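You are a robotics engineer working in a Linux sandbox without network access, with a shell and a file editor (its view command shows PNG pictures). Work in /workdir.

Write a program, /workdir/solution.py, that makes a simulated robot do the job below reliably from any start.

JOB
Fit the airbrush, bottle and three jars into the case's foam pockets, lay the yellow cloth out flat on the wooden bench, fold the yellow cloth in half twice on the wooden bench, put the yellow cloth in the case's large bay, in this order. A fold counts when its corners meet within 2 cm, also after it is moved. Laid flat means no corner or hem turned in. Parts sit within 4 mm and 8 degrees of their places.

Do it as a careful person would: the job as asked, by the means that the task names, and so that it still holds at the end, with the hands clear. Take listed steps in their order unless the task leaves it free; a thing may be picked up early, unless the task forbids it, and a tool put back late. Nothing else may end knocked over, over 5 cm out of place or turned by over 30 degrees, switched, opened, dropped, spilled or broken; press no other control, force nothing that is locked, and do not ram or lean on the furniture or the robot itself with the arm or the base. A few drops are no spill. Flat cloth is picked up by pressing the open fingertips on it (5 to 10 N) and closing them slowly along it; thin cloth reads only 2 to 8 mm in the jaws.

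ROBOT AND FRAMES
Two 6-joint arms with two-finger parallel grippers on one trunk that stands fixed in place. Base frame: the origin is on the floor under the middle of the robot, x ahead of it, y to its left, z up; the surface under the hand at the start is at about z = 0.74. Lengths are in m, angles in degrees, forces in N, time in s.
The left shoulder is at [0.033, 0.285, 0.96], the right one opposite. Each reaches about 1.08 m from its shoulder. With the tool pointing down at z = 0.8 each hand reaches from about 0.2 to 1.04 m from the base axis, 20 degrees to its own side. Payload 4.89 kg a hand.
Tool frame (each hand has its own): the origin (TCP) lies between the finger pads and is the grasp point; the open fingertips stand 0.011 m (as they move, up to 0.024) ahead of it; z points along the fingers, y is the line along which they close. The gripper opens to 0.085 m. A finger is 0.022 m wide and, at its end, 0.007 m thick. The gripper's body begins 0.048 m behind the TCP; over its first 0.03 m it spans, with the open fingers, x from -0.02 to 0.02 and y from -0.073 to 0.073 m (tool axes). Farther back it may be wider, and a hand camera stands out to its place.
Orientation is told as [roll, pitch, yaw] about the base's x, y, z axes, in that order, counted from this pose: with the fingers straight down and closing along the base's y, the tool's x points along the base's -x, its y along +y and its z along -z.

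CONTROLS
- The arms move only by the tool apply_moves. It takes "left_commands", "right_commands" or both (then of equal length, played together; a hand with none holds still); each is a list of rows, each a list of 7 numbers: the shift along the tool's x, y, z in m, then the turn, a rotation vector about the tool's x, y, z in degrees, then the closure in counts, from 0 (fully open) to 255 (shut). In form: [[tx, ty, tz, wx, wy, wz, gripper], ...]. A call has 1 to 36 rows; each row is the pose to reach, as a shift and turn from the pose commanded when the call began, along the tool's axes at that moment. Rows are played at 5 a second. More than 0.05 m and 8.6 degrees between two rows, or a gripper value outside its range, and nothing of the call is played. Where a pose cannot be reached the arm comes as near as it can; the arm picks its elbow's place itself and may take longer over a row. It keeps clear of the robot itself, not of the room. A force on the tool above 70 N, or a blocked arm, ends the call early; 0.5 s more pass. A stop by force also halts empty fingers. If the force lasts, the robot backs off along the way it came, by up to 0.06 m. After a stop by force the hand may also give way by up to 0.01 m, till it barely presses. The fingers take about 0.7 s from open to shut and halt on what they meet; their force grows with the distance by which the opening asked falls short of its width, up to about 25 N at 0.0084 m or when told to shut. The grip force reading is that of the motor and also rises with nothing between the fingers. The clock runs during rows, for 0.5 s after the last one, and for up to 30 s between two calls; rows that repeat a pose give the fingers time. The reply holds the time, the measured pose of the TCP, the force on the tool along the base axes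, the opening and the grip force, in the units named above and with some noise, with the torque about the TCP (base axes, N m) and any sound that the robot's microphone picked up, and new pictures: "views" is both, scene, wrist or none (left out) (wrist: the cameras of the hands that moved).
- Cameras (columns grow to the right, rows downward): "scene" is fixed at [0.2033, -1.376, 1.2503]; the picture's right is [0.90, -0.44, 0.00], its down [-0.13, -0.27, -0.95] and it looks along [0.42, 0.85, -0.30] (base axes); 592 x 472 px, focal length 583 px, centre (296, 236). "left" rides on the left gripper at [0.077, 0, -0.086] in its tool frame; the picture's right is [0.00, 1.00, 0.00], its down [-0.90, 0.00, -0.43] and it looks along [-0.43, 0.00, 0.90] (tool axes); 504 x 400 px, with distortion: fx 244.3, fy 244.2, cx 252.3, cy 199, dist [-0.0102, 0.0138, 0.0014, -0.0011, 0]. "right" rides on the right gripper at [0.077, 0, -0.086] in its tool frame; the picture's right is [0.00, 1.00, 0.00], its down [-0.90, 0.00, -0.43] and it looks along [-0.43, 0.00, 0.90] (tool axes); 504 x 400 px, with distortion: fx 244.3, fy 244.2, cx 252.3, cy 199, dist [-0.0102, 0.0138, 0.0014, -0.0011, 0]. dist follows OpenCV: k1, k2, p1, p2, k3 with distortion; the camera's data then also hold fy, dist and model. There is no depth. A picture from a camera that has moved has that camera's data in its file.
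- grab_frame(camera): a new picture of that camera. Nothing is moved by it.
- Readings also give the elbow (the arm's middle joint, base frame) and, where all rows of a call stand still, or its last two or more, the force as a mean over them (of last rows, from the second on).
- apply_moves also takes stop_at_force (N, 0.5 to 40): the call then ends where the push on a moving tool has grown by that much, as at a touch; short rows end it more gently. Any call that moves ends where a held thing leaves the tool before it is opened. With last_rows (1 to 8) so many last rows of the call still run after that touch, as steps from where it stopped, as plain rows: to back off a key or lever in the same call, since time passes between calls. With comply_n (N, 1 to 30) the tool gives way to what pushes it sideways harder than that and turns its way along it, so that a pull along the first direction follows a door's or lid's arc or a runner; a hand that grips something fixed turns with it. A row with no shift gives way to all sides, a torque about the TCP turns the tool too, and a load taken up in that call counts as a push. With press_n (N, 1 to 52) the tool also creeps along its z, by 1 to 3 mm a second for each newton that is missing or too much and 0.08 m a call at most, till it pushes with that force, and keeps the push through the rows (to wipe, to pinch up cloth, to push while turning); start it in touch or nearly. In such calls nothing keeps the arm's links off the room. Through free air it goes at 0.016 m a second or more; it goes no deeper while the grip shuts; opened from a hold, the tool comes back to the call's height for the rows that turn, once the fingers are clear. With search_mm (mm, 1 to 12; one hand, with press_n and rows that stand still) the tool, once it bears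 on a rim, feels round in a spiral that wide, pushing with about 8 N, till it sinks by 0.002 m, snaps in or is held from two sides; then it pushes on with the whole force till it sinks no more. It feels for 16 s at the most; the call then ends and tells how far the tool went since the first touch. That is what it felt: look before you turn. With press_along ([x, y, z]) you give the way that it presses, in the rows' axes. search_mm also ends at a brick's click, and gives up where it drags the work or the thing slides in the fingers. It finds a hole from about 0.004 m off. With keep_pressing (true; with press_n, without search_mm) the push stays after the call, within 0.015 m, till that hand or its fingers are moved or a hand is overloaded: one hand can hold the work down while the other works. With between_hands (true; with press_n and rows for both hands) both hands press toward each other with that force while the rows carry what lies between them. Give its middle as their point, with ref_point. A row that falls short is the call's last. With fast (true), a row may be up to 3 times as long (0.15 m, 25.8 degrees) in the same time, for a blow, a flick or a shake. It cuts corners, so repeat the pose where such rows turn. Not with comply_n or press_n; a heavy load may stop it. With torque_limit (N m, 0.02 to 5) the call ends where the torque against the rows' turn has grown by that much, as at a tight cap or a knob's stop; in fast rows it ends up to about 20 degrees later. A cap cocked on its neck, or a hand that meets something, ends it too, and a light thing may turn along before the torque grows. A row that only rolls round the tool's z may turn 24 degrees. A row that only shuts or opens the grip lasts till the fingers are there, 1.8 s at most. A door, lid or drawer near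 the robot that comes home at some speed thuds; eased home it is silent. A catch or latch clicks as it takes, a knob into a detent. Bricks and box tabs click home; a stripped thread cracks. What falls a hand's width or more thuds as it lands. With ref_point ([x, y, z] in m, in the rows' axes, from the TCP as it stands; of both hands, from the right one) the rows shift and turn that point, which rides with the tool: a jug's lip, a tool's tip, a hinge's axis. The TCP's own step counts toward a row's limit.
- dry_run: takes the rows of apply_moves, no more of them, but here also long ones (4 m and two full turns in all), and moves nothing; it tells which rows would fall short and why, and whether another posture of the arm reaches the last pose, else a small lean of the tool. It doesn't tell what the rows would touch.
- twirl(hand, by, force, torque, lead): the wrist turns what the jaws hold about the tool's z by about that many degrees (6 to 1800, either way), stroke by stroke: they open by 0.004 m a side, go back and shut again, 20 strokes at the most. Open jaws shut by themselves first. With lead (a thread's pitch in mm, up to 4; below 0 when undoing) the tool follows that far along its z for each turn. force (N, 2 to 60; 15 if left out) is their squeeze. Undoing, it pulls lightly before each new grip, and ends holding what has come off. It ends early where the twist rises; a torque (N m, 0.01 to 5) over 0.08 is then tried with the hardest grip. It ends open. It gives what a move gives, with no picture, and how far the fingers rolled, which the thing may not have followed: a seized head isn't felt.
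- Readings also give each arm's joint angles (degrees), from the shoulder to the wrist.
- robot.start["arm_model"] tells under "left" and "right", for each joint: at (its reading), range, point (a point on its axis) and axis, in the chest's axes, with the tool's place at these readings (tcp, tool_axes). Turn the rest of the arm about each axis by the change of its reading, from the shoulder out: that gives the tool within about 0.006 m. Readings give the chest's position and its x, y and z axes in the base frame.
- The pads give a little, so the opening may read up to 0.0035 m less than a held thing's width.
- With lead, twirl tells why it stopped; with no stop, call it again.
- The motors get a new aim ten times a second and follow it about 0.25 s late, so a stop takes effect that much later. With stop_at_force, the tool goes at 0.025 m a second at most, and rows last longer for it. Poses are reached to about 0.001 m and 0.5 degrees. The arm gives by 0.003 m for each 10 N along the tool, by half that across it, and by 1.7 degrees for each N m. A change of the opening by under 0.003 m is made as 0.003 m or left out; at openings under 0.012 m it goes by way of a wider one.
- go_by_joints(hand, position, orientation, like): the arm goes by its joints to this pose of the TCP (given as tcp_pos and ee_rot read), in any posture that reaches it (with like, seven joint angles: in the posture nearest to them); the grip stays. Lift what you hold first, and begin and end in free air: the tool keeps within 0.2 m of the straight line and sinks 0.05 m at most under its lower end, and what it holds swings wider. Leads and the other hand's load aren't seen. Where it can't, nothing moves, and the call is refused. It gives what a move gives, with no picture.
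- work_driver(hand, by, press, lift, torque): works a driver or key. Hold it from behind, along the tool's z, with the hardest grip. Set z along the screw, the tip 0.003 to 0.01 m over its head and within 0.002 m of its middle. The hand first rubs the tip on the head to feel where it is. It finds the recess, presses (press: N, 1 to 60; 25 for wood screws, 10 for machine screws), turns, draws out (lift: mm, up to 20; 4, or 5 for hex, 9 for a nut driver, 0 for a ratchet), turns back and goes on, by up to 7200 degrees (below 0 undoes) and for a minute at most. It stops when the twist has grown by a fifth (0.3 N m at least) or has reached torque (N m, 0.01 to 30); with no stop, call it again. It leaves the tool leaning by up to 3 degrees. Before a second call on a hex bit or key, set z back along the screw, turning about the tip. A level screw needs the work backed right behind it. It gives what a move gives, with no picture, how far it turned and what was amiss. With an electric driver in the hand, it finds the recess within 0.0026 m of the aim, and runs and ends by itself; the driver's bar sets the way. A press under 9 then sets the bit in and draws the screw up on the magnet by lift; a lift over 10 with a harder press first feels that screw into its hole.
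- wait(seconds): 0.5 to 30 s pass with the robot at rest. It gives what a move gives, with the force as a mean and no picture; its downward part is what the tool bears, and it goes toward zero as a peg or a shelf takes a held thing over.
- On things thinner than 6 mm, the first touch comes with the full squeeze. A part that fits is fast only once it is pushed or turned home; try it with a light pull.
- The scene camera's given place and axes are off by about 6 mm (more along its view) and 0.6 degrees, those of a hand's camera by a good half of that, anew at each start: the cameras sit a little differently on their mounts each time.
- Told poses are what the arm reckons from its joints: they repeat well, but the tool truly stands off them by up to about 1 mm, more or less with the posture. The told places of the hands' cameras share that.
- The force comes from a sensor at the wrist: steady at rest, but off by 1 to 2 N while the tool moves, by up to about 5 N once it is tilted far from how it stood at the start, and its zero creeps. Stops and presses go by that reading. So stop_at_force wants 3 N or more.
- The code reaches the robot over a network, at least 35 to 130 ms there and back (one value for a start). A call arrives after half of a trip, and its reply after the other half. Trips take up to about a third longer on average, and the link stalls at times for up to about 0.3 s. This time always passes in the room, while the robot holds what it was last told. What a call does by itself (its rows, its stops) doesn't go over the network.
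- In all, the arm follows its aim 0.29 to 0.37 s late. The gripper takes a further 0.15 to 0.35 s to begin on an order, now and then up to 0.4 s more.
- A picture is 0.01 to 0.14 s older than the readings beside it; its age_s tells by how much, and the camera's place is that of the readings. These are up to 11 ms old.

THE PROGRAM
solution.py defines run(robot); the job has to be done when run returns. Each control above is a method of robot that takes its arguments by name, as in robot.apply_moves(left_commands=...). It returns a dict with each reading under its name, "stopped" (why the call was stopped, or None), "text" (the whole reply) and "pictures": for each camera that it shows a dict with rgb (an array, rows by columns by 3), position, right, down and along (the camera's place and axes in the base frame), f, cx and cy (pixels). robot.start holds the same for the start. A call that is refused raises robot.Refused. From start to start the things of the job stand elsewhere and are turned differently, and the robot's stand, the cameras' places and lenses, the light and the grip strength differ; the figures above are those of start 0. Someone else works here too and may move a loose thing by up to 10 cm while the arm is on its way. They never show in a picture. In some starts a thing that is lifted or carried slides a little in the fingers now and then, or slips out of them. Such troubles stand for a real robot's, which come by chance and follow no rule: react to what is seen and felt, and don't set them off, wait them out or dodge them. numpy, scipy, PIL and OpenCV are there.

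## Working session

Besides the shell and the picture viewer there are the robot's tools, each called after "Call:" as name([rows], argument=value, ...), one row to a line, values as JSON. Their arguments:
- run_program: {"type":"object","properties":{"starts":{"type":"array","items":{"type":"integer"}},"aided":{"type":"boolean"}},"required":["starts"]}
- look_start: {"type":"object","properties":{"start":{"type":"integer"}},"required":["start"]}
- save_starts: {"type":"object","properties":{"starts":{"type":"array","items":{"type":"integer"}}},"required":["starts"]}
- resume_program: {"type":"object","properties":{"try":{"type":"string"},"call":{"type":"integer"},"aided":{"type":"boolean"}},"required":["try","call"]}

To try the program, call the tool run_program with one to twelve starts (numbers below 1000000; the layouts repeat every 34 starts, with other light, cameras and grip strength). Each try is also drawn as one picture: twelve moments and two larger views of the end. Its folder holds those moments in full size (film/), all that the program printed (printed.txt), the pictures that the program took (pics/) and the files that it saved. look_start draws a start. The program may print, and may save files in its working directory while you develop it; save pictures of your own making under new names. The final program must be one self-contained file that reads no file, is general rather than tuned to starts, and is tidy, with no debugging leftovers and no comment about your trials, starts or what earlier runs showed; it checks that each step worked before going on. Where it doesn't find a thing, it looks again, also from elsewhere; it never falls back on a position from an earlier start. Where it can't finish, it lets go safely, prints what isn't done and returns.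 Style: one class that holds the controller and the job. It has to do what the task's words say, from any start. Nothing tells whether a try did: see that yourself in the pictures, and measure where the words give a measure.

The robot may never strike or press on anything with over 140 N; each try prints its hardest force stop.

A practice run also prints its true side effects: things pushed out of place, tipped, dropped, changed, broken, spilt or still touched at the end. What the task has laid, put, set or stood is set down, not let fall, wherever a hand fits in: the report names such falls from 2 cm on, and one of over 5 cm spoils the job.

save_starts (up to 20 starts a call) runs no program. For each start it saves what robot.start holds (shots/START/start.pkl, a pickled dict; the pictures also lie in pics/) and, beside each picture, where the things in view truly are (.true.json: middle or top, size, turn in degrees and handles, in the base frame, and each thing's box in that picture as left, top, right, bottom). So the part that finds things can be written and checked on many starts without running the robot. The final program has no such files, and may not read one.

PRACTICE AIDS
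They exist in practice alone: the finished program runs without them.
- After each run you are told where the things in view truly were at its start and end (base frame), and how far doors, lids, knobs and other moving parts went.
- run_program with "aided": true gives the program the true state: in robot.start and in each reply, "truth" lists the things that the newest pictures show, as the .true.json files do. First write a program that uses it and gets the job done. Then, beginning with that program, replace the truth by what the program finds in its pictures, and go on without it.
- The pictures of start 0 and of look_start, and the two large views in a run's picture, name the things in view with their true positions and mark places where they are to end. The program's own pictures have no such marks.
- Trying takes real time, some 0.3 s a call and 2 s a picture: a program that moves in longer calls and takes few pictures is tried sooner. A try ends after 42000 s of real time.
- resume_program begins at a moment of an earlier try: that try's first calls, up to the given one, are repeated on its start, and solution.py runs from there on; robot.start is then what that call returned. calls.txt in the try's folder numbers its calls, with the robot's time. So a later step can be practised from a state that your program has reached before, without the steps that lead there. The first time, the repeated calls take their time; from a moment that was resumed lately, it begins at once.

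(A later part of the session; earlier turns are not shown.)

```bash
cd /workdir; cat src/80_cloth*; 
```

```text
    # ------------------------------------------------------------------ laying the cloth out flat

    def bite(self, shape):
        """Takes the cloth by a lobe of it and lifts it; gives the hand."""
        inner = shape.inner[::37]
        depth = np.linalg.norm(inner[:, None] - shape.rim[::5], axis=2).min(axis=1)
        merit = np.linalg.norm(inner - shape.middle, axis=1) - 3 * np.maximum(0.028 - depth, 0) + np.minimum(self.free(inner, 0.02), 0.06)
        for point in self.bitten[-3:] + [tip.p for tip in tips(shape) if roughness(tip) < 0.012]:
            merit -= 0.08 * (np.linalg.norm(inner - point, axis=1) < 0.05)
        order = np.argsort(-merit)
        for uneven, p in [*itertools.product((0.001, 0.009), inner[order[:40:2]]), *itertools.product((0.009,), inner[order[40::2]])]:
            for hand in sorted(HANDS, key=lambda hand: abs(norm(p - self.arms[hand].base) - 0.6)):
                for grips in self.grip_choices({hand: (p, np.cross(UP, unit(p - shape.middle)))}, 0.06, uneven):
                    self.bitten.append(p)
                    if not self.pinch(grips, 0.06, 7):
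                        raise Trouble("the jaws missed the cloth")
                    self.move({hand: [self.within_arms({hand: lifted(grips[hand], 0.26)})[hand]]})
                    return hand
        raise Trouble("the cloth is out of reach")

    def open_out(self, shape):
        """Lays the crumpled cloth down as a triangle, keeps one end in hand, and spreads it by that end and a free corner."""
        self.find_diagonal(self.bite(shape))
        grips = {hand: self.pose(hand) for hand in HANDS}
        outline = rim_of([(0.02, 0.235), (0.02, -0.235), (-0.25, -0.05), (-0.25, 0.05)])
        lay = next(filter(self.can_lay, self.lays([(grips, 0), (grips, 180)], outline, 0.22, final=False)), None)
        if lay is None:
            raise Trouble("there is no room to lay the cloth down")
        self.drag(lay)
        apex = lay.end - 0.22 * toward(lay.out)
        hand = min(HANDS, key=lambda hand: abs(norm((apex - self.arms[hand].base)[:2]) - 0.6))
        self.holding = OTHER[hand]
        self.release([hand], toward(lay.out))
        held = Record(p=at_height(self.pose(self.holding)[0], 0))
        crease = unit(at_height(lay.end, 0) - held.p)
        for _ in range(3):
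            self.cloth_at = (2 * apex + self.pose(hand)[0]) / 3
            shape = self.see_cloth(0.33, looks=1)
            corners = [tip for tip in tips(shape) if 0.21 < norm(tip.p - held.p) < 0.355 and tip.angle > 55]
            twins = len(corners) > 1 and np.ptp([(tip.p - held.p) @ crease for tip in corners]) > 0.045
            corners.sort(key=(lambda tip: (tip.p - held.p) @ crease) if twins else roughness)
            if not any(self.spread({hand: tip, self.holding: held}, shape, 0.29, twins and tip is corners[0]) for tip in corners):
                break
            if not self.holding:
                return
        raise Trouble("no free corner of the cloth was to be had")

    def best_sides(self, shape, crosswise=False):
        """The sides by which to take the nearly open cloth, the best first: whole hems across from what is amiss."""
        found = sides(shape)
        amiss = lambda side: min([0.06] + [other.fault for other in found if other.inward @ side.inward < -0.7])
        rank = lambda side: side.fault - 0.15 * amiss(side) - 0.002 * side.inward @ self.led + 0.02 * crosswise * abs(side.inward @ self.led)
        return sorted(found, key=rank)

    @staticmethod
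    def shared_out(ends):
        """The ways to share two places out between the hands."""
        return [dict(zip(HANDS, pair)) for pair in sorted((ends, ends[::-1]), key=lambda pair: pair[1].p[1] - pair[0].p[1])
                if unit(pair[0].p - pair[1].p)[1] > -0.3]

    def lay_again(self, shape, fault, crosswise):
        """Spreads the nearly open cloth anew, by a side with no more than some fault; False where none is fit for that."""
        return any(self.spread(corners, shape, 0.27) for side in self.best_sides(shape, crosswise) if side.fault < fault
                   for corners in self.shared_out(side.ends))

    def tug(self, side, pulls=(0.1, 0.08, 0.06), least_gap=-0.02):
        """Slides the cloth along by one hem, so that pleats and what is tucked under roll out; False where there is no room."""
        line, hem = np.cross(UP, side.inward), (side.middle, turn(UP, heading(-side.inward)))
        on_hem = lambda tip: tip.p + 0.007 * side.inward + 0.036 * line * np.sign(line @ (side.middle - tip.p))
        square, goals = oblong(CLOTH_SIDE, CLOTH_SIDE, CLOTH_SIDE), []
        for pull, drift, swing in itertools.product(pulls, (0, 0.012, -0.012, 0.024, -0.024), (0, 4, -4, 8, -8)):
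            p, R = placed(hem, (np.array([pull, drift, 0]), turn(UP, swing)))
            gap = self.free(p + square @ R.T).min()
            if gap > least_gap:
                goals.append((min(gap, 0.012) + 0.2 * pull - 0.1 * abs(drift) - 4e-4 * abs(swing), p, R))
        choices = [grips for corners in self.shared_out(side.ends)
                   for grips in self.grip_choices({hand: (on_hem(tip), line) for hand, tip in corners.items()}, 0.04)]
        for (_, *goal), grips in itertools.product(sorted(goals, key=lambda entry: -entry[0]), choices[:2]):
            shifts = {hand: placed(goal, relative(hem, grip))[0] - grip[0] for hand, grip in grips.items()}
            ends = {hand: (p + shifts[hand], R) for hand, (p, R) in grips.items()}
            if self.free(np.array([p for p, _ in ends.values()])).min() > 0.014 and self.leeway_through([ends]) > 0.004:
                self.touch_down(grips, 0.04, 5)
                self.rub(shifts, (0.04, 0.04), 5, 8)
                self.cloth_at = at_height(placed(goal, ([-CLOTH_SIDE / 2, 0, 0], np.eye(3)))[0], self.top)
                return True
        return False

    def draw_flat(self, shape):
        """Sets a fingertip on each of two facing hems, where the cloth is shortest, and draws them apart; False where that is of no use."""
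        box, found = bounds(shape), []
        for way, offset, share in itertools.product(box.axes.T[:2], (0, 0.133, -0.133), np.linspace(0, 1, 5)):
            line = Record(way=way, aside=offset * np.cross(UP, way))
            ends = crossings(shape, box.middle + line.aside, way)
            lack = CLOTH_SIDE + 0.004 - norm(ends[0] - ends[1])
            use = lack - 0.03 * sum(abs(other.way @ way) > 0.7 and norm(other.aside - line.aside) < 0.07 for other in self.drawn)
            places, shifts = ends + np.outer([-0.006, 0.006], way), np.outer([share, share - 1], way) * (lack + 0.022)
            line.ends, line.middle = [Record(p=p, shift=shift) for p, shift in zip(places, shifts)], box.middle + shifts.mean(axis=0)
            gap = self.free(line.middle + oblong(CLOTH_SIDE / 2 + 0.01, CLOTH_SIDE + 0.02, CLOTH_SIDE) @ turn(UP, heading(way)).T).min()
            if use > 0.005 and lack < 0.1 and self.free(np.vstack([places, places + shifts])).min() > 0.012:
                found.append((use - 0.08 * abs(offset) + 0.5 * min(gap, 0.01) - 0.004 * abs(share - 0.5), line))
        for _, line in sorted(found, key=lambda entry: -entry[0]):
            for pair in self.shared_out(line.ends):
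                for grips in self.grip_choices({hand: (end.p, line.way) for hand, end in pair.items()}, 0.0):
                    if self.leeway_through([{hand: (p + pair[hand].shift, R) for hand, (p, R) in grips.items()}]) > 0.004:
                        self.touch_down(grips, 0.0, 6)
                        self.rub({hand: end.shift for hand, end in pair.items()}, (0.0, 0.0), 6, 9)
                        self.cloth_at = at_height(line.middle, self.top)
                        self.drawn.append(line)
                        return True
        return False

    def spread(self, corners, shape, depth, lengthwise=False):
        """Lifts the cloth by two neighbouring corners and lays it out trailing; False where the hands have no room for that.

        A corner that shows only a strip beside another layer is pinched lengthwise: with the jaws closing along the hem."""
        line = unit(corners["left"].p - corners["right"].p)
        inward = np.cross(UP, line) * np.sign(np.cross(UP, line) @ (shape.middle - corners["left"].p))
        places = {}
        for hand in self.idle():
            along, across = sorted((turn(UP, way) @ -corners[hand].out for way in (45, -45)), key=lambda side: side @ inward, reverse=bool(lengthwise))
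            places[hand] = corners[hand].p + SIDE_IN * along + (HEM_IN + PINCH / 2) * across, across
        choices = [{**{hand: self.pose(hand) for hand in HANDS}, **grips} for grips in self.grip_choices(places, PINCH)[:2]]
        holds = [({hand: squared(pose, inward if lengthwise and hand in places else line) for hand, pose in grips.items()}, heading(-inward))
                 for grips in choices]
        lay = self.plan_spread(holds, depth)
        if lay is None or lay.gap < -0.025:
            return False
        grips = choices[[hold is lay.grips for hold, _ in holds].index(True)]
        if not self.pinch({hand: grips[hand] for hand in places}, PINCH):
            self.unpinch(list(places))
            return True
        self.holding = None
        start = {hand: way[0] for hand, way in self.drag_way(lay).items()}
        onward = ((start["left"][0] + start["right"][0] - grips["left"][0] - grips["right"][0]) / 2 + 0.14 * inward) / 2
        steps = [self.within_arms({hand: (at_height(p + shift, self.top + z), R) for hand, (p, R) in lay.grips.items()})
                 for shift, z in ((0.08 * inward, 0.17), (onward, depth + 0.05))]
        self.through(steps, speed=0.17)
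        self.carry_to(start)
        if len(places) == 1 or norm(corners["left"].p - corners["right"].p) < CLOTH_SIDE - 0.005:
            self.stretch()
        lay.hold = {hand: (unit(p) * (self.span() - 0.0005) / 2, R) for hand, (p, R) in lay.hold.items()}
        self.drag(lay)
        self.led, self.tugs, self.drawn = toward(lay.out), 0, []
        self.smooth_out(self.led)
        self.cloth_at = lay.end - 0.07 * self.led
        return True

    # ------------------------------------------------------------------ folding and stowing

    def fold_holds(self, shape):
        """Ways to pinch the flat cloth at both ends of a middle line, each with the heading in which to lay it then.

        The half that comes to lie on top creeps forward in laying, so the line is set back by a little."""
        box, holds = bounds(shape), []
        for across in (*box.axes.T[:2], *-box.axes.T[:2]):
            line, half = nearest_side(box, np.cross(UP, across))
            ends = [Record(p=crossings(shape, box.middle + way * (half - FOLD_IN) * line, across).mean(axis=0) - 0.0046 * across) for way in (1, -1)]
            for pair in self.shared_out(ends):
                choices = self.grip_choices({hand: (end.p, across) for hand, end in pair.items()}, PINCH)
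                holds += [(grips, heading(across)) for grips in choices[:1]]
        return holds

    def fold_once(self, shape, spines):
        """Lifts the flat cloth by its middle line and lays it down doubled.

        Like the next two steps, it gives the sides on which the cloth's folds then lie, or None where there is no room."""
        depth = (CLOTH_SIDE - PINCH) / 2
        can_turn = functools.cache(lambda out, *end: self.plan_turn(
            Record(middle=end + (CLOTH_SIDE / 4 - depth) * toward(out), axes=turn(UP, out), size=CLOTH_SIDE * np.array([0.5, 1.04])), toward(out)))
        outline = oblong(depth + 0.025, depth + 0.077, CLOTH_SIDE + 0.04)
        lays = self.lays(self.fold_holds(shape), outline, depth, slide=0.06, sag=0.0, height=0.031, course=90, enough=0.005)
        lay = next((lay for lay in lays if lay.gap > 0 and can_turn(lay.out, *lay.end) and self.can_lay(lay)), None)
        if lay is None:
            return None
        if not self.pinch(lay.grips, PINCH):
            self.unpinch(HANDS)
            return spines
        self.through([moved(lay.grips, 0.12 * UP), self.within_arms(moved(lay.grips, (depth + 0.03) * UP))], speed=0.12)
        self.drag(lay)
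        self.release(HANDS, toward(lay.out))
        return [toward(lay.out)]

    def can_scoop(self, edge, out):
        """Whether there is bare bench for a finger outside an edge."""
        return self.free(edge + 0.016 * out + np.outer([0.011, -0.011], np.cross(UP, out))).min() > 0.002

    def plan_turn(self, box, spine):
        """The roomiest way to turn one end of the doubled cloth over onto the other, such that it can be stowed then; or None.

        The jaws open while they still lean, and draw out level over the far end, so that they don't drag the cloth along."""
        (spine, half_width), found = nearest_side(box, spine), []
        widths = [0.008, 0.016] + [0.024] * 11
        for side, hand in itertools.product((1, -1), HANDS):
            way, half = nearest_side(box, side * np.cross(UP, spine))
            radius = half - TWO_LAYERS.inset - 0.004
            for stands in self.stands({hand: box.middle + (TWO_LAYERS.inset - half) * way}, -way, TWO_LAYERS.opening):
                arc = [self.edge_poses(moved(stands, radius * (1 - np.cos(t)) * way), way, 0.011 + 0.6 * radius * np.sin(t),
                                       np.interp(t, [0, np.pi], [-TWO_LAYERS.lean, TURNING_LEAN])) for t in np.linspace(0, np.pi, 7)]
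                off = [self.edge_poses(moved(stands, (2 * radius + 0.075 * t) * way), -way, 0.011, np.interp(t, [0, 0.8], [-TURNING_LEAN, 0]), width)
                       for t, width in zip(np.clip(np.arange(-4, 9) / 8, 0, 1), widths)]
                tall = [thing for thing in self.boxes.values() if thing.top > self.top + 0.01]
                room = min(self.leeway_through(arc + off[4::4]), *(self.hand_room(hand, step[hand], widths[-1], tall) for step in off[4::2]))
                if room > 0.003 and self.can_scoop(box.middle - half * way, -way):
                    folded = Record(middle=box.middle + half / 2 * way, axes=turn(UP, heading(way)), size=np.array([half, 2 * half_width]))
                    found.append((room, Record(stands=stands, way=way, arc=arc[1:], off=off, widths=widths, folded=folded,
                                               curl=box.middle + (half - 0.008) * way + (0.047 - half_width) * spine)))
        return next((plan for _, plan in sorted(found, key=lambda entry: -entry[0]) if self.plan_stow(plan.folded, [spine, -plan.way])), None)

    def fold_again(self, shape, spines):
        """Scoops up one end of the doubled cloth, turns it over onto the other, and pats it flat."""
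        plan = self.plan_turn(bounds(shape), spines[0])
        if plan is None:
            return None
        if not self.scoop(plan.stands, -plan.way, TWO_LAYERS):
            self.unscoop(plan.stands, -plan.way, TWO_LAYERS)
            return spines
        self.through(plan.arc, speed=0.13)
        self.play(per_hand(plan.off), {hand: [self.counts(width) for width in plan.widths] for hand in plan.stands})
        self.pat(plan.curl, plan.way, 0.025)
        self.cloth_at = at_height(plan.folded.middle, self.top)
        return spines + [-plan.way]

    def plan_stow(self, box, spines):
        """The way to take the folded cloth by its hems and lay it trailing into the bay that turns it least; or None."""
        (way, half), (aside, half_width) = (nearest_side(box, -spine) for spine in spines)
        across, depth = (half_width - 0.047) * aside, 2 * half - FOUR_LAYERS.inset
        bay = self.case[0] + self.case[1] @ BAY_MIDDLE
        line = np.linspace(box.middle, bay, 20)
        high = max(thing.top for thing in self.boxes.values() if outside(thing, line).min() < 0.14) - self.top + depth + 0.04
        up = [(-0.3 * depth, 0.7 * depth), (-0.7 * depth, depth), (-0.7 * depth, high)]
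        down = [(-depth - 0.085, high), (-depth - 0.085, depth + 0.035), (-depth - 0.05, depth + 0.005), (-depth, depth - 0.012), (0.006, 0.034)]
        found = []
        for hand, half_turn in itertools.product(HANDS, (0, 180)):
            swing = wrap(heading(self.case[1][:, 0]) + half_turn - heading(way))
            frame = turn(UP, swing)
            end, out = bay + frame @ ((BAY_SIZE[0] / 2 - 0.023 - FOUR_LAYERS.inset) * way + across - 0.005 * aside), frame @ way
            for stands in self.stands({hand: box.middle + (half - FOUR_LAYERS.inset) * way + across}, way, FOUR_LAYERS.opening):
                ends = {hand: (end, frame @ stands[hand][1])}
                peel = [self.edge_poses(moved(stands, x * way), way, z, 0) for x, z in up]
                lay = [{hand: on_edge(end + x * out + z * UP, ends[hand][1], out, 0)} for x, z in down]
                room = self.leeway_through(peel + lay + [self.edge_poses(ends, out, 0.004, 0, FOUR_LAYERS.opening)])
                if room > 0.003 and self.can_scoop(box.middle + half * way + across, way):
                    found.append((abs(swing) - 2000 * min(room, 0.012), Record(stands=stands, way=way, peel=peel, lay=lay, ends=ends, out=out, frame=frame)))
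        return min(found, key=lambda entry: entry[0], default=(0, None))[1]

    def stow(self, shape, spines):
        """Scoops the folded cloth up, lays it into the bay, and pats it flat."""
        if not self.check_case(self.close_up(self.case[0], self.top + 0.2)):
            self.cloth_at = None
            raise Trouble("the case isn't where it was")
        plan = self.plan_stow(bounds(shape), spines)
        if plan is None:
            return None
        if not self.scoop(plan.stands, plan.way, FOUR_LAYERS):
            self.unscoop(plan.stands, plan.way, FOUR_LAYERS)
            return spines
        self.through(plan.peel, speed=0.12)
        self.keep_hold(plan.stands)
        self.through(plan.lay[:2], speed=0.13, turn_speed=30)
        self.cloth_at = self.case[0] + self.case[1] @ BAY_MIDDLE
        self.through(plan.lay[2:], speed=0.1)
        self.unscoop(plan.ends, plan.out, FOUR_LAYERS)
        for end, _ in plan.ends.values():
            self.pat(end + 0.038 * plan.out, plan.out, 0.004)
        return [plan.frame @ spine for spine in spines]

    def in_bay(self, shape):
        return bool(np.all(np.abs(((shape.rim - self.case[0]) @ self.case[1] - BAY_MIDDLE)[:, :2]) < np.array(BAY_SIZE) / 2 + 0.008))

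    def flatten(self, shape, crosswise):
        """One step toward the cloth lying flat: draws while they help, then two tugs, else another lay."""
        share, box = shape.area / CLOTH_SIDE ** 2, bounds(shape)
        gained, self.share = share > self.share + 0.015, share
        if not neat(shape, 0, 1) and share > 0.8 and max(box.excess, box.lack) < 0.035 and (gained or len(self.drawn) < 2) and self.draw_flat(shape):
            return
        self.tugs += 1
        hems = [side for side in self.best_sides(shape) if side.fault < 0.04]
        trailing = [side for side in hems if side.inward @ self.led > 0.8]
        if trailing and self.tugs == 1 and share > 0.7 and self.tug(trailing[0]):
            return
        if hems and self.tugs <= 2 and share > 0.9 and self.tug(hems[0]):
            return
        if share < 0.58 or not self.lay_again(shape, 0.1 if share > 0.66 else 0.03, crosswise):
            self.open_out(shape)

    def slide_clear(self, shape):
        """Slides the flat cloth off the bench's edge or a thing that it lies on; False where it lies clear, or can't be slid."""
        gap = self.free(shape.rim).min()
        if gap > -0.005 or self.tugs > 3:
            return False
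        self.tugs += 1
        return any(self.tug(side, (0.025, 0.04, 0.06), least) for least in (0.0, gap + 0.007) for side in self.best_sides(shape))

    def put_cloth_away(self):
        """Takes the cloth on, step by step, from whatever state it is seen in."""
        spines = []
        for step in range(CLOTH_STEPS):
            try:
                if self.cloth_at is None:
                    self.survey()
                    self.note_packed()
                    if self.cloth_at is None:
                        break
                shape = self.see_cloth(0.3 if len(spines) == 2 else 0.41)
                slack, after = 1 + 0.06 * max(step - STRICT_STEPS, 0), None
                if neat(shape, len(spines), slack):
                    if len(spines) == 2 and self.in_bay(shape):
                        return
                    if not spines and self.slide_clear(shape):
                        continue
                    if spines or self.free(shape.rim).min() > -0.014 * slack ** 2:
                        after = (self.fold_once, self.fold_again, self.stow)[len(spines)](shape, spines)
                spines = after or []
                if after is None:
                    self.flatten(shape, crosswise=step > 8)
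            except Trouble as trouble:
                print("trying again:", trouble)
                self.put_down()
        raise Trouble("the cloth isn't folded in the bay")

    def check_all(self):
        """Looks whether the parts are still in their pockets, and fits in again what isn't."""
        self.boxes = {name: box for name, box in self.boxes.items() if name not in self.packed}
        if not self.check_pockets(range(len(PLACES))):
            self.pack()

    def run(self):
        steps = [("finding the way round", self.calibrate), ("fitting the parts into their pockets", self.pack),
                 ("making room on the bench", self.make_room), ("laying out, folding and stowing the cloth", self.put_cloth_away),
                 ("the last check of the pockets", self.check_all)]
        try:
            while steps:
                steps[0][1]()
                steps.pop(0)
        except (Trouble, self.robot.Refused) as trouble:
            print(f"stopped, since {trouble}; not done:", ", ".join(name for name, _ in steps))
        self.put_down()
        self.travel(self.others_parked({}), brisk=True)
```

```bash
cd /workdir; cat src/00_head.py src/09_shape.py
```

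```text
"""Packs an airbrush kit into its case, then spreads, folds and stows the yellow cloth."""
import functools
import itertools
from types import SimpleNamespace as Record

import cv2
import numpy as np
from scipy import ndimage, optimize
from scipy.spatial.transform import Rotation

HANDS = ("left", "right")
OTHER = {"left": "right", "right": "left"}
UP = np.array([0.0, 0.0, 1.0])
TOOL_DOWN = np.diag([-1.0, 1.0, -1.0])
FULL_OPENING = 0.0853
CAMERA_PLACE = np.array([0.077, 0.0, -0.086])
HAND_BALLS = np.array([[0.08, 0, -0.095, 0.032], [0.05, 0, -0.125, 0.03], [0, 0.045, -0.06, 0.028],
                       [0, -0.045, -0.06, 0.028], [0, 0.035, -0.01, 0.022], [0, -0.035, -0.01, 0.022],
                       [0, 0, 0.005, 0.02]])
FINGER_REACH = 0.0238
CLEAR_HEIGHT = 0.15
# Straight pieces of the open gripper's outline as its own camera sees it: one half, tool axes, mm.
GRIPPER_EDGES = np.array([[9.1, -43.1, 9.0, 9.2, -47.8, 9.1], [-10.9, -42.4, -25.7, -10.9, -42.5, 8.4],
                          [-9.1, -42.9, 11.0, 5.4, -42.8, 11.0], [-11.0, -45.4, -27.0, -11.0, -42.3, -27.0],
                          [17.2, -21.7, -58.7, 17.1, -29.1, -50.1], [11.0, -7.2, -49.7, 10.9, -13.6, -49.6],
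                          [10.9, -0.6, -51.6, 10.6, -6.0, -50.0], [7.7, -55.1, -9.7, 7.7, -55.1, -24.6],
                          [8.4, -58.4, -32.6, 7.9, -65.3, -34.6]]).reshape(-1, 2, 3) / 1000

BENCH_SIZE = (0.79, 1.19)
BOARD_SIZE = (0.2, 0.24, 0.008)
MAP_STEP, SHAPE_STEP = 0.004, 0.0015
SURVEY_STOPS, SURVEY_HEIGHT = [(0.4, 0.36, -0.16), (0.56, 0.3, -0.24), (0.72, 0.36, -0.16)], 0.33

# The case in its own axes: the origin under its middle, the large bay toward +y.
CASE_SIZE = (0.2386, 0.3426, 0.0315)
BAY_MIDDLE, BAY_SIZE = np.array([0.0, 0.066, 0.004]), (0.232, 0.204)
FOAM_TOP, POCKET_FLOOR = 0.0245, 0.0135
ROUND_POCKETS = [(0.0838, -0.0677, 0.0199), (0.0239, -0.0657, 0.0164), (-0.0319, -0.0657, 0.0164), (-0.0877, -0.0657, 0.0164)]
AIRBRUSH_POCKET = np.array([
    (-81.7, -138), (-81.7, -121.2), (-52.7, -121.2), (-52.7, -95.8), (-33.1, -95.8), (-33.1, -121.2), (-18.6, -121.2),
    (-18.6, -111.4), (-7, -111.4), (-7, -121.2), (3.1, -121.2), (3.1, -103.7), (30.8, -103.7), (30.8, -121.2),
    (71.8, -121.2), (71.8, -138), (30.8, -138), (30.8, -155.5), (3.1, -155.5), (3.1, -138), (-3, -138), (-3, -163.5),
    (-22.9, -163.5), (-22.9, -138)]) / 1000

CASE_SHARE = 0.32
PACK_STEPS = 26

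CLOTH_SIDE = 0.33
HANG_HEIGHT = 0.52
HOLDS_CLOTH = 0.0007
CLOTH_STEPS, STRICT_STEPS = 36, 16
PINCH = 0.05
HEM_IN, SIDE_IN, FOLD_IN = 0.014, 0.016, 0.022
# Scooping up the edge of folded cloth: how far in the inner finger pins it, the jaws' opening, how high that finger stands
# over the outer one, the greatest lean, the push, and the least opening at which the jaws hold all layers.
TWO_LAYERS = Record(inset=0.036, opening=0.044, thick=0.002, lean=8, force=10, held=0.003)
FOUR_LAYERS = Record(inset=0.064, opening=0.074, thick=0.0033, lean=7, force=11, held=0.0057)
TURNING_LEAN, PAT_OPENING = 40, 0.066
MOST_PUSH = 0.038


class Trouble(Exception):
    """A step that can't be done."""


def unit(v):
    v = np.asarray(v, float)
    return v / max(np.linalg.norm(v), 1e-12)


def norm(v):
    return float(np.linalg.norm(v))


def wrap(degrees):
    return (degrees + 180.0) % 360.0 - 180.0


def turn(axis, degrees):
    return Rotation.from_rotvec(unit(axis) * degrees, degrees=True).as_matrix()


def tool(roll=0.0, pitch=0.0, yaw=0.0):
    """Tool axes (as columns) for an orientation as the robot tells it."""
    return Rotation.from_euler("xyz", [roll, pitch, yaw], degrees=True).as_matrix() @ TOOL_DOWN


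def heading(v):
    return float(np.degrees(np.arctan2(v[1], v[0])))


def upright(R):
    return tool(yaw=heading(-R[:, 0]))


def toward(degrees):
    return np.array([np.cos(np.radians(degrees)), np.sin(np.radians(degrees)), 0.0])


def at_height(p, z):
    return np.array([p[0], p[1], z], float)


def finger_reach(opening):
    """How far the fingertips stand ahead of the TCP."""
    return float(np.interp(opening, [0, 0.02, 0.04, 0.055, 0.07, FULL_OPENING], [FINGER_REACH, 0.0237, 0.0225, 0.0202, 0.0165, 0.011]))


def angle_about(axis, a, b):
    """Angle from a to b round the axis."""
    a, b = a - axis * (a @ axis), b - axis * (b @ axis)
    return float(np.degrees(np.arctan2(axis @ np.cross(a, b), a @ b)))


def gap_between(balls, others):
    return float(np.min(np.linalg.norm(balls[:, None, :3] - others[None, :, :3], axis=2) - balls[:, 3:] - others[:, 3]))


def box_at(middle, yaw, size, top, rounding=0.0):
    return Record(middle=at_height(middle, 0), yaw=yaw, half=np.array(size[:2]) / 2 - rounding, top=top, rounding=rounding)


def outside(box, points):
    """Level distance of points from an upright box, below zero inside it."""
    local = np.abs((np.asarray(points)[..., :2] - box.middle[:2]) @ turn(UP, box.yaw)[:2, :2]) - box.half
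    return np.linalg.norm(np.maximum(local, 0), axis=-1) + np.minimum(local.max(axis=-1), 0) - box.rounding


def placed(frame, pose):
    """A pose that is given in a frame's axes, in the axes that the frame is given in."""
    return frame[0] + frame[1] @ pose[0], frame[1] @ pose[1]


def relative(frame, pose):
    return frame[1].T @ (pose[0] - frame[0]), frame[1].T @ pose[1]


def backed(pose, distance):
    """A tool pose, drawn back along the fingers."""
    return pose[0] - distance * pose[1][:, 2], pose[1]


def lifted(pose, height):
    return pose[0] + height * UP, pose[1]


def per_hand(steps):
    """Each hand's list of poses, from steps that have a pose for every hand."""
    return {hand: [step[hand] for step in steps] for hand in steps[0]}


def degrees_between(a, b):
    return float(np.degrees(np.arccos(np.clip(unit(a) @ unit(b), -1, 1))))


def yellowness(view):
    """How much of each pixel the yellow cloth fills, from 0 to 1."""
    mask, pale = yellow(view) & view.seen, 1 - np.exp(view.blue)
    if mask.sum() < 100:
        return np.zeros(mask.shape)
    return np.maximum(np.clip(pale / np.median(pale[mask]), 0, 1) * grown(mask, 2), ~grown(~mask, 2))


def cloth_shape(views, z, around, reach=0.33):
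    """The cloth's outline on a level, near a place; None where the views don't show it.

    The rim's points are in order; those that border on what is hidden aren't sure."""
    grid = np.stack(np.mgrid[-reach:reach:SHAPE_STEP, -reach:reach:SHAPE_STEP, 0:1], axis=-1)[:, :, 0] + at_height(around, 0)
    level = from_above(views, yellowness, z, grid)
    found = patches(np.nan_to_num(level) > 0.5, 0.001 / SHAPE_STEP ** 2)
    if not found:
        return None
    mask = ndimage.binary_fill_holes(found[0])
    column, row = max(cv2.findContours(mask.astype(np.uint8), cv2.RETR_EXTERNAL, cv2.CHAIN_APPROX_NONE)[0], key=len)[:, 0].T
    hidden = grown(np.pad(np.isnan(level), 1, constant_values=True), 3)[1:-1, 1:-1]
    rim = ndimage.gaussian_filter1d(grid[row, column], 0.8, axis=0, mode="wrap")
    return Record(rim=rim, sure=~hidden[row, column], inner=grid[mask], middle=grid[mask].mean(axis=0), area=mask.sum() * SHAPE_STEP ** 2,
                  shade=lambda points: np.log(from_above(views, lambda view: view.light, z, points)))


def tips(shape):
    """The outline's pointed places: each with its direction, its angle, and how straight its two sides are."""
    rim, count = shape.rim, len(shape.rim)
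    near, far = (int(length / SHAPE_STEP / 1.1) for length in (0.008, 0.04))
    before, after = np.roll(rim, far, axis=0) - rim, np.roll(rim, -far, axis=0) - rim
    bulge = np.cross(before, after)[:, 2] * np.sign(np.cross(rim - shape.middle, before)[:, 2].sum())
    angle = np.degrees(np.arctan2(bulge, (before * after).sum(axis=1))) % 360 + 1e-6 * np.arange(count)
    found = []
    for k in np.flatnonzero((angle < 135) & (angle == ndimage.minimum_filter1d(angle, 2 * far + 1, mode="wrap")) & shape.sure):
        sides = [rim[(k + way * np.arange(near, far + near)) % count] for way in (-1, 1)]
        ways = [unit(side[-4:].mean(axis=0) - side[:4].mean(axis=0)) for side in sides]
        crooked = max(np.abs(np.cross(side - side.mean(axis=0), way)[:, 2]).max() for side, way in zip(sides, ways))
        crossing = meet([side.mean(axis=0) for side in sides], ways)[0]
        blunt = float(np.linalg.norm(rim - crossing, axis=1).min())
        found.append(Record(p=crossing if blunt < 0.008 else rim[k], out=-unit(ways[0] + ways[1]), angle=degrees_between(*ways),
                            flaw=blunt + 2 * crooked))
    return found


def bounds(shape):
    """The rectangle that the outline follows best: its middle, axes and size, and how far the outline strays from it."""
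    points = shape.rim[shape.sure]
    middle, size, yaw = cv2.minAreaRect((1000 * shape.rim[:, :2]).astype(np.float32))
    box = lambda x: box_at(x[:2], x[2], x[3:], 0)
    x = optimize.least_squares(lambda x: outside(box(x), points), [*np.divide(middle, 1000), yaw, *np.divide(size, 1000)],
                               loss="soft_l1", f_scale=0.001, x_scale=[1, 1, 300, 1, 1]).x
    axes, strays = turn(UP, x[2]), outside(box(x), points)
    corners = at_height(x, 0) + np.array([(1, 1, 0), (-1, 1, 0), (-1, -1, 0), (1, -1, 0)]) * [x[3], x[4], 0] / 2 @ axes.T
    return Record(middle=at_height(x, 0), axes=axes, size=x[3:] + SHAPE_STEP, corners=corners, excess=float(strays.max()), lack=float(-strays.min()),
                  blunt=np.linalg.norm(points - corners[:, None], axis=2).min(axis=1))


def nearest_side(box, way):
    """The direction from a rectangle's middle to the side that lies most that way, and how far off that side is."""
    k = int(np.argmax(np.abs(way @ box.axes[:, :2])))
    return box.axes[:, k] * np.sign(way @ box.axes[:, k]), box.size[k] / 2


def hanging_tip(views, rise):
    """The lowest corner of hanging cloth, from views all round in axes whose z points down; None where they don't show it.

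    Gives its length, the place to take it so far above its tip, and the level direction in which it lies there."""
    masks = [(patches(yellow(view) & view.seen, 1500) or [None])[0] for view in views]
    if any(mask is None for mask in masks):
        return None
    sights = [rays(view, np.argwhere(mask)[:, ::-1]) for view, mask in zip(views, masks)]
    origins = np.array([view.origin for view in views])
    lowest = np.array([unit(d[d[:, 2] > d[:, 2].max() - 0.005].mean(axis=0)) for d in sights])
    misses = lambda p: np.linalg.norm(np.cross(p - origins, lowest), axis=1)
    groups = [list(group) for size in (2, 3, 4) for group in itertools.combinations(range(len(views)), size)]
    tip = min((meet(origins[group], lowest[group])[0] for group in groups), key=lambda p: np.minimum(misses(p), 0.009).sum() + 0.1 * misses(p).sum())
    across, middles, widths = [], [], []
    for origin, d in zip(origins, sights):
        ahead = unit((tip - origin) * [1, 1, 0])
        points = origin + d * ((tip - origin) @ ahead / (d @ ahead))[:, None] - tip
        across.append(np.cross(UP, ahead))
        band = np.append(points[(np.abs(points[:, 2] + rise) < 0.002) & (np.abs(points @ across[-1]) < 0.06)] @ across[-1], 0)
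        middles.append((band.max() + band.min()) / 2)
        widths.append(np.ptp(band))
    x, y, _ = np.transpose(across)
    _, even, odd = np.linalg.lstsq(np.c_[np.ones(len(x)), x * x - y * y, 2 * x * y], np.square(widths), rcond=None)[0]
    return Record(length=tip[2], grip=tip + np.linalg.lstsq(across, middles, rcond=None)[0] - rise * UP,
                  along=toward(heading([even, odd]) / 2), miss=float(np.sort(misses(tip))[-2]))


def roughness(tip):
    return tip.flaw + 2e-4 * abs(tip.angle - 90)


def sides(shape):
    """The outline's sides from corner to corner, each with how far it is from being one whole, flat hem."""
    found = []
    for a, b in itertools.combinations(tips(shape), 2):
        length, line = norm(a.p - b.p), unit(b.p - a.p)
        if 0.25 < length < 0.36 and 55 < degrees_between(a.out, b.out) < 125:
            inward = np.cross(UP, line) * np.sign(np.cross(UP, line) @ (shape.middle - a.p))
            along, inside = ((shape.rim - a.p) @ np.transpose([line, inward])).T
            bow = np.abs(inside[(np.abs(along - length / 2) < length / 2 - 0.03) & (inside < 0.07)]).max(initial=0)
            band = a.p + np.moveaxis(np.mgrid[0.008:length - 0.008:0.003, 0.006:0.045:0.003], 0, -1) @ [line, inward]
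            steps = np.abs(np.diff(ndimage.gaussian_filter(shape.shade(band), [2, 0.6]), axis=1))
            ruffle = np.nan_to_num(steps, nan=0.02).max(axis=1).mean()
            fault = (max(abs(length - 0.334) - 0.004, 0) + 0.3 * max(ruffle - 0.017, 0) + 0.3 * max(bow - 0.004, 0)
                     + sum(max(tip.flaw - 0.006, 0) + 4e-4 * max(abs(tip.angle - 90) - 4, 0) for tip in (a, b)))
            found.append(Record(ends=(a, b), middle=(a.p + b.p) / 2, inward=inward, length=length, fault=fault))
    return found


def crossings(shape, point, way):
    """Where a line through a point crosses the outline, ahead and behind."""
    near = shape.rim[np.abs((shape.rim - point) @ np.cross(UP, way)) < 0.012]
    offsets = (near - point) @ way
    return point + np.outer([np.median(np.append(offsets[side * offsets > 0], 0)) for side in (1, -1)], way)


def neat(shape, folds, slack):
    """Whether the outline is that of the cloth lying flat, or folded so many times; slack widens what is let pass."""
    box = bounds(shape)
    off = np.sort(box.size) / (CLOTH_SIDE * np.array([(1, 1), (0.5, 1), (0.5, 0.5)][folds]) + 0.004) - 1
    if folds:
        return bool(off.max() < 0.042 * slack and off.min() > -0.058 * slack and max(box.excess, box.lack) < 0.014 * slack)
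    return bool(off.max() < 0.035 * slack and off.min() > -0.028 * slack and max(box.excess, box.lack) < 0.008 * slack and box.blunt.max() < 0.011 * slack)


def rim_of(corners):
    """Points round a level polygon, and a few within it."""
    corners = np.c_[corners, np.zeros(len(corners))]
    return np.vstack([corners, (corners + corners.mean(axis=0)) / 2, along_lines(np.stack([corners, np.roll(corners, -1, axis=0)], axis=1), 0.03)[0]])


def oblong(behind, length, width):
    return rim_of([(-behind, width / 2), (-behind, -width / 2), (length - behind, -width / 2), (length - behind, width / 2)])


def squared(pose, line):
    """A pose turned about the vertical, the shorter way, till its jaws close square to a line."""
    return pose[0], turn(UP, wrap(2 * (heading(line) - heading(pose[1][:, 0]))) / 2) @ pose[1]


def moved(stands, shift):
    return {hand: (p + shift, R) for hand, (p, R) in stands.items()}


def on_edge(edge, R, out, lean, opening=0.0):
    """The pose of a hand that is leaned toward out, with the end of its other side's pad at edge."""
    axes = turn(np.cross(UP, out), lean) @ R
    return edge - axes @ [0, -np.sign(R[:, 1] @ out) * opening / 2, finger_reach(opening)], axes
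```

```bash
cd /workdir; cat src/10_class.py src/30_motion.py src/40_look.py
```

```text
class Job:
    """The robot's controller and the job that it does."""

    def __init__(self, robot):
        self.robot = robot
        self.reading = dict(robot.start)
        self.closure = {hand: 0 for hand in HANDS}
        self.mount = {camera: np.zeros(6) for camera in HANDS + ("scene",)}
        self.wood = {}
        self.top = 0.74
        self.bench = Record(near=-9.0, far=9.0, right=-9.0, left=9.0)
        self.boxes = {}
        self.heap = None
        self.case = None
        self.parts = []
        self.packed = set()
        self.held_width = 0.0
        self.homes = {}
        self.cloth_at = None
        self.bitten = []
        self.holding = None
        self.led = np.zeros(3)
        self.tugs = 2
        self.drawn = []
        self.share = 0.0
        self.arms = {}
        for hand in HANDS:
            self.measure_arm(hand)

    # ------------------------------------------------------------------ motion

    def pose(self, hand):
        return np.array(self.reading[hand + "_tcp_pos"], float), tool(*self.reading[hand + "_ee_rot"])

    def opening(self, hand):
        return float(self.reading[hand + "_gripper_width"])

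    def force(self, hand):
        return np.array(self.reading[hand + "_ft_force"], float)

    def between(self, hand, start, end):
        """The straight way from one pose to another, rolling the wrist the way that its range allows."""
        (p0, R0), (p1, R1) = start, end
        local = R0.T @ R1
        axis = np.cross(UP, local[:, 2])
        swing = unit(axis) * np.degrees(np.arctan2(norm(axis), local[2, 2]))
        twist = heading((Rotation.from_rotvec(-swing, degrees=True).as_matrix() @ local)[:, 0])
        place = lambda t, roll: (p0 + t * (p1 - p0),
                                 R0 @ Rotation.from_rotvec(t * swing, degrees=True).as_matrix() @ turn(UP, t * roll))
        postures = [self.posture(hand, *place(t, twist)) for t in np.linspace(0, 1, 9)]
        rolls = np.array([q.joints[5] for q in postures if q is not None])
        if len(rolls) > 1:
            extra = (rolls[-1] - rolls[0]) - wrap(np.diff(rolls)).sum()
            twist += 360.0 * round(extra / 360.0) * self.arms[hand].sign[5]
        return (lambda t: place(t, twist)), norm(p1 - p0), norm(swing), abs(twist)

    def plan(self, targets, speed, turn_speed=38.0):
        """Poses, row by row, that take the hands through their waypoints together, easing in and out."""
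        legs = {}
        for hand, points in targets.items():
            points = [self.pose(hand)] + list(points)
            legs[hand] = [self.between(hand, a, b) for a, b in zip(points, points[1:])]
        count = max(len(leg) for leg in legs.values())
        lasts = [max(max(leg[k][1] / speed, np.hypot(leg[k][2], leg[k][3]) / turn_speed, 1e-4)
                     for leg in legs.values() if k < len(leg)) for k in range(count)]
        ends = np.concatenate([[0], np.cumsum(lasts)])
        steps = int(np.ceil(ends[-1] * 5))
        pace = np.array([0.5] + [1.0] * (steps - 1) + [0.5, 0.15]) if steps > 1 else np.array([0.8, 0.2])
        rows = {hand: [] for hand in targets}
        for moment in np.cumsum(pace) / pace.sum() * ends[-1]:
            k = int(min(np.searchsorted(ends, moment, side="right") - 1, count - 1))
            for hand, leg in legs.items():
                rows[hand].append(leg[k][0](min((moment - ends[k]) / lasts[k], 1.0)) if k < len(leg) else leg[-1][0](1.0))
        return rows

    def play(self, poses, closures=None, **options):
        """Plays rows of absolute poses; True where all of them were played."""
        total = len(next(iter(poses.values())))
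        calls = int(np.ceil(total / 36))
        origin = {hand: self.pose(hand) for hand in poses}
        for chunk in np.array_split(np.arange(total), calls):
            commands = {}
            for hand, rows in poses.items():
                p0, R0 = origin[hand]
                grips = (closures or {}).get(hand) or [self.closure[hand]] * total
                commands[hand + "_commands"] = [
                    [*map(float, R0.T @ (rows[k][0] - p0)),
                     *map(float, Rotation.from_matrix(R0.T @ rows[k][1]).as_rotvec(degrees=True)), int(grips[k])]
                    for k in chunk]
                origin[hand] = rows[chunk[-1]]
                self.closure[hand] = int(grips[chunk[-1]])
            reply = self.robot.apply_moves(**commands, **options)
            self.reading.update(reply)
            if reply["stopped"] or "out of reach" in reply["text"]:
                return False
        return True

    def move(self, targets, speed=0.22, opening=None, turn_speed=38.0, **options):
        """Takes each hand in targets through its list of poses; the jaws go to the opening on the way."""
        if opening is not None:
            for hand in targets:
                self.closure[hand] = self.counts(opening)
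        return self.play(self.plan(targets, speed, turn_speed), **options)

    def through(self, steps, **options):
        """Takes the hands through steps, each of which has a pose for every one of them."""
        return self.move(per_hand(steps), **options)

    def hurry(self, targets, **options):
        """A brisk move, for empty hands in free air."""
        return self.move(targets, speed=0.38, turn_speed=70.0, fast=True, **options)

    def travel(self, goals, brisk=False, **options):
        """Takes the hands to their goals by the first of a few ways that keeps clear of everything."""
        raised = lambda pose, z: (at_height(pose[0], max(pose[0][2], self.top + z)), pose[1])
        ways = [[{hand: [goal] for hand, goal in goals.items()}]]
        for z in (0.18, 0.3):
            ways.append([{hand: [raised(self.pose(hand), z), raised(goal, z), goal] for hand, goal in goals.items()}])
        ways.append([{hand: [raised(self.pose(hand), 0.18), self.park(hand), raised(goal, 0.18), goal]
                      for hand, goal in goals.items()}])
        best = None
        for way in ways:
            least = self.leeway(self.plan(way[0], 0.22))
            if best is None or least > best[0] + 0.003:
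                best = (least, way[0])
            if least > 0.012:
                break
        return self.hurry(best[1], **options) if brisk else self.move(best[1], **options)

    def park(self, hand):
        x, y, yaw = {"left": (0.42, 0.42, -45), "right": (0.4, -0.56, 20)}[hand]
        return np.array([x, y, self.top + 0.28]), tool(yaw=yaw)

    @staticmethod
    def side(hand):
        return 1 if hand == "left" else -1

    def idle(self):
        return [hand for hand in HANDS if hand != self.holding]

    def others_parked(self, poses):
        """The poses, and the parking place for an idle hand that has none."""
        return {**{hand: self.park(hand) for hand in self.idle()}, **poses}

    def come(self, poses, opening):
        """Brings empty hands to their poses from above."""
        self.rise(self.idle())
        self.closure.update({hand: self.counts(opening) for hand in poses})
        over = {hand: (at_height(p, max(p[2], self.top + CLEAR_HEIGHT)), R) for hand, (p, R) in poses.items()}
        self.travel(self.others_parked(over), brisk=True)
        if any(over[hand][0][2] > poses[hand][0][2] + 0.001 for hand in poses):
            self.move({hand: [pose] for hand, pose in poses.items()}, speed=0.09)

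    def rise(self, hands):
        """Takes hands straight up, till they are clear of all that is on the bench."""
        low = [hand for hand in hands if self.pose(hand)[0][2] < self.top + CLEAR_HEIGHT - 0.005]
        if low:
            self.move({hand: [(at_height(self.pose(hand)[0], self.top + CLEAR_HEIGHT), self.pose(hand)[1])] for hand in low}, speed=0.15)

    def go(self, hand, p=None, R=None, **options):
        here, axes = self.pose(hand)
        return self.move({hand: [(here if p is None else np.asarray(p, float), axes if R is None else R)]}, **options)

    def shift(self, hands, by, **options):
        return self.move({hand: [(self.pose(hand)[0] + by, self.pose(hand)[1])] for hand in hands}, **options)

    @staticmethod
    def counts(opening):
        return int(round(np.clip(255 * (1 - opening / FULL_OPENING), 0, 255)))

    def jaws(self, hands, opening, rows=1, **options):
        """Takes the jaws to an opening, over so many rows."""
        closures = {hand: [round(c) for c in np.linspace(self.closure[hand], self.counts(opening), rows + 1)[1:]]
                    for hand in hands}
        return self.play({hand: [self.pose(hand)] * rows for hand in hands}, closures, **options)

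    def put_down(self):
        """Sets down whatever the hands hold, where they are, and takes them clear."""
        self.rest()
        hands = [hand for hand in HANDS if self.closure[hand] == 255 and self.opening(hand) > HOLDS_CLOTH]
        down_to = lambda z: {hand: [(at_height(self.pose(hand)[0], min(self.pose(hand)[0][2], self.top + z)), self.pose(hand)[1])] for hand in hands}
        if hands:
            self.move(down_to(0.17), speed=0.12)
            self.move(down_to(FINGER_REACH + 0.004), speed=0.025, stop_at_force=5)
            self.jaws(hands, max(map(self.opening, hands)) + 0.025, rows=3)
        self.holding = None
        self.rise(HANDS)

    def rest(self, seconds=0.5):
        self.reading.update(self.robot.wait(seconds=seconds))

    # ------------------------------------------------------------------ looking

    def look(self, camera):
        """A new view, with the camera's place corrected and the robot marked as hiding what is behind it."""
        self.rest()
        view = remounted(as_view(self.robot.grab_frame(camera=camera)["pictures"][camera]), self.mount[camera])
        round_one = np.vstack([RING[::3], 0.7 * (RING[::3] + UP), 0.7 * (RING[::3] - UP), UP, -UP])
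        for hand in HANDS:
            p, R = self.pose(hand)
            hide(view, [p + body @ R.T for body in gripper_bodies(self.opening(hand))])
            balls = self.outline(hand, p, R, margin=-2.0)
            if hand != camera and balls is not None:
                hide(view, [ball[:3] + 1.15 * ball[3] * round_one for ball in balls[:-3]])
        return add_colours(view, self.wood[camera]) if camera in self.wood else view

    def sweep(self, stops, height):
        """Views from both hands' cameras; each stop gives how far ahead they stand and how far to the side each does."""
        self.rise(HANDS)
        views = []
        for x, *sides in stops:
            self.travel({hand: (np.array([x, min(y, self.bench.left - 0.16), self.top + height]), tool()) for hand, y in zip(HANDS, sides)},
                        brisk=True, opening=FULL_OPENING)
            views += [self.look(hand) for hand in HANDS]
        return views

    def calibrate(self):
        """Finds how the hands' cameras sit on their mounts, and how they show the wood."""
        told = [in_tool_axes(as_view(self.robot.start["pictures"][hand]), self.pose(hand)) for hand in HANDS]
        views = self.sweep(SURVEY_STOPS[:0:-1], SURVEY_HEIGHT)
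        for k, hand in enumerate(HANDS):
            self.mount[hand] = mount_error([told[k]] + [Record(**{**vars(told[k]), "rgb": view.rgb}) for view in views[k::2]])[0]
            self.wood[hand] = wood_colour(views[k::2], self.top)
        self.wood["scene"] = wood_colour([self.look("scene")], self.top)

    def survey(self):
        """Maps the bench and the larger things on it; gives the views."""
        views = self.sweep(SURVEY_STOPS, SURVEY_HEIGHT)
        self.bench = find_bench(views, self.top)
        grid = self.bench.grid
        wood = np.nan_to_num(from_above(views, lambda view: tinted(view, "wood"), self.top, grid)) > 0.55
        self.bench.bare = MAP_STEP * ndimage.distance_transform_edt(np.pad(closed(wood, 1), 1))[1:-1, 1:-1]
        self.heap = find_heap(views, yellow, self.top, 0.075, grid)
        found = {"board": find_board(views, self.top, grid),
                 "shirt": find_heap(views, lambda view: tinted(view, "teal"), self.top, 0.052, grid)}
        self.boxes.update({name: box for name, box in found.items() if box})
        self.cloth_at = at_height(self.heap.middle, self.top) if self.heap else None
        guess = spot_case(views, self.top, grid)
        if guess is not None:
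            self.note_case(views, guess, (6, 4, 2, 2))
        self.homes = {**{name: box.middle for name, box in self.boxes.items()}, **self.homes}
        return views

    def note_case(self, views, guess, *tries):
        """Measures the case's place, given a guess; False where the views don't show it there."""
        (x, y, yaw), share = max((fit_case(views, self.top, guess, reaches) for reaches in tries), key=lambda fit: fit[1])
        if share > CASE_SHARE:
            self.case = np.array([x, y, self.top]), turn(UP, yaw)
            self.boxes["case"] = box_at((x, y), yaw, CASE_SIZE, self.top + CASE_SIZE[2])
        return share > CASE_SHARE

    def check_case(self, views, covering=()):
        """Measures the case anew in close views, leaving out what parts cover."""
        views = [Record(**{**vars(view), "seen": view.seen.copy()}) for view in views]
        for view in views:
            hide(view, [body for part in [*covering, *self.packed_parts()] for body in part_bodies(part)])
        return self.note_case(views, [*self.case[0][:2], heading(self.case[1][:, 0])], (3, 2, 2), (6, 3, 2), (12, 6, 3, 2))

    def over(self, point, height, aheads, unlike=()):
        """The idle hand that looks at a point best, and its poses for that, with the fingers so far beyond the point.

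        The camera is kept off the sides from which it has looked already."""
        best = None
        for lean, hand, yaw in itertools.product((0, 14, 26), self.idle(), range(-180, 180, 30)):
            frame = at_height(point, self.top), turn(np.cross(UP, [0.3, 0, 0] - at_height(point, 0)), lean)
            poses = [placed(frame, ((height - self.top + 0.001 * lean) * UP + ahead * toward(yaw), tool(yaw=yaw))) for ahead in aheads]
            gap = min(min(self.room(hand, *pose), self.apart(self.others_parked({hand: pose}))) for pose in poses)
            merit = (min(gap, 0.015) - 3e-4 * lean - 0.004 * norm(point - self.arms[hand].base)
                     - 1e-5 * degrees_between(poses[0][1][:, 0], self.pose(hand)[1][:, 0])
                     - 0.006 * sum(degrees_between(poses[0][1][:, 0], side) < 75 for side in unlike))
            if best is None or merit > best[0]:
                best = (merit, gap, hand, poses)
        if best[1] < 0:
            raise Trouble("a place is out of the cameras' reach")
        return best[2:]

    def close_up(self, point, height):
        hand, poses = self.over(point, height, (0.06, -0.04))
        self.come({hand: poses[0]}, FULL_OPENING)
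        views = [self.look(hand)]
        self.move({hand: poses[1:]}, speed=0.12)
        return views + [self.look(hand)]

    def see_cloth(self, height=0.41, looks=3):
        """The cloth's outline, from as many views as it takes to show all of it."""
        views, sides = [], []
        for _ in range(looks):
            hand, (pose,) = self.over(self.cloth_at, self.top + height, (-0.01,), sides)
            self.come({hand: pose}, FULL_OPENING)
            views.append(self.look(hand))
            sides.append(pose[1][:, 0])
            shape = cloth_shape(views, self.ground(self.cloth_at, -0.004) + 0.002, self.cloth_at)
            if shape is None or shape.sure.mean() < 0.1:
                self.cloth_at = None
                raise Trouble("the cloth isn't where it was")
            self.cloth_at = at_height(shape.middle, self.top)
            if shape.sure.all():
                break
        return shape
```

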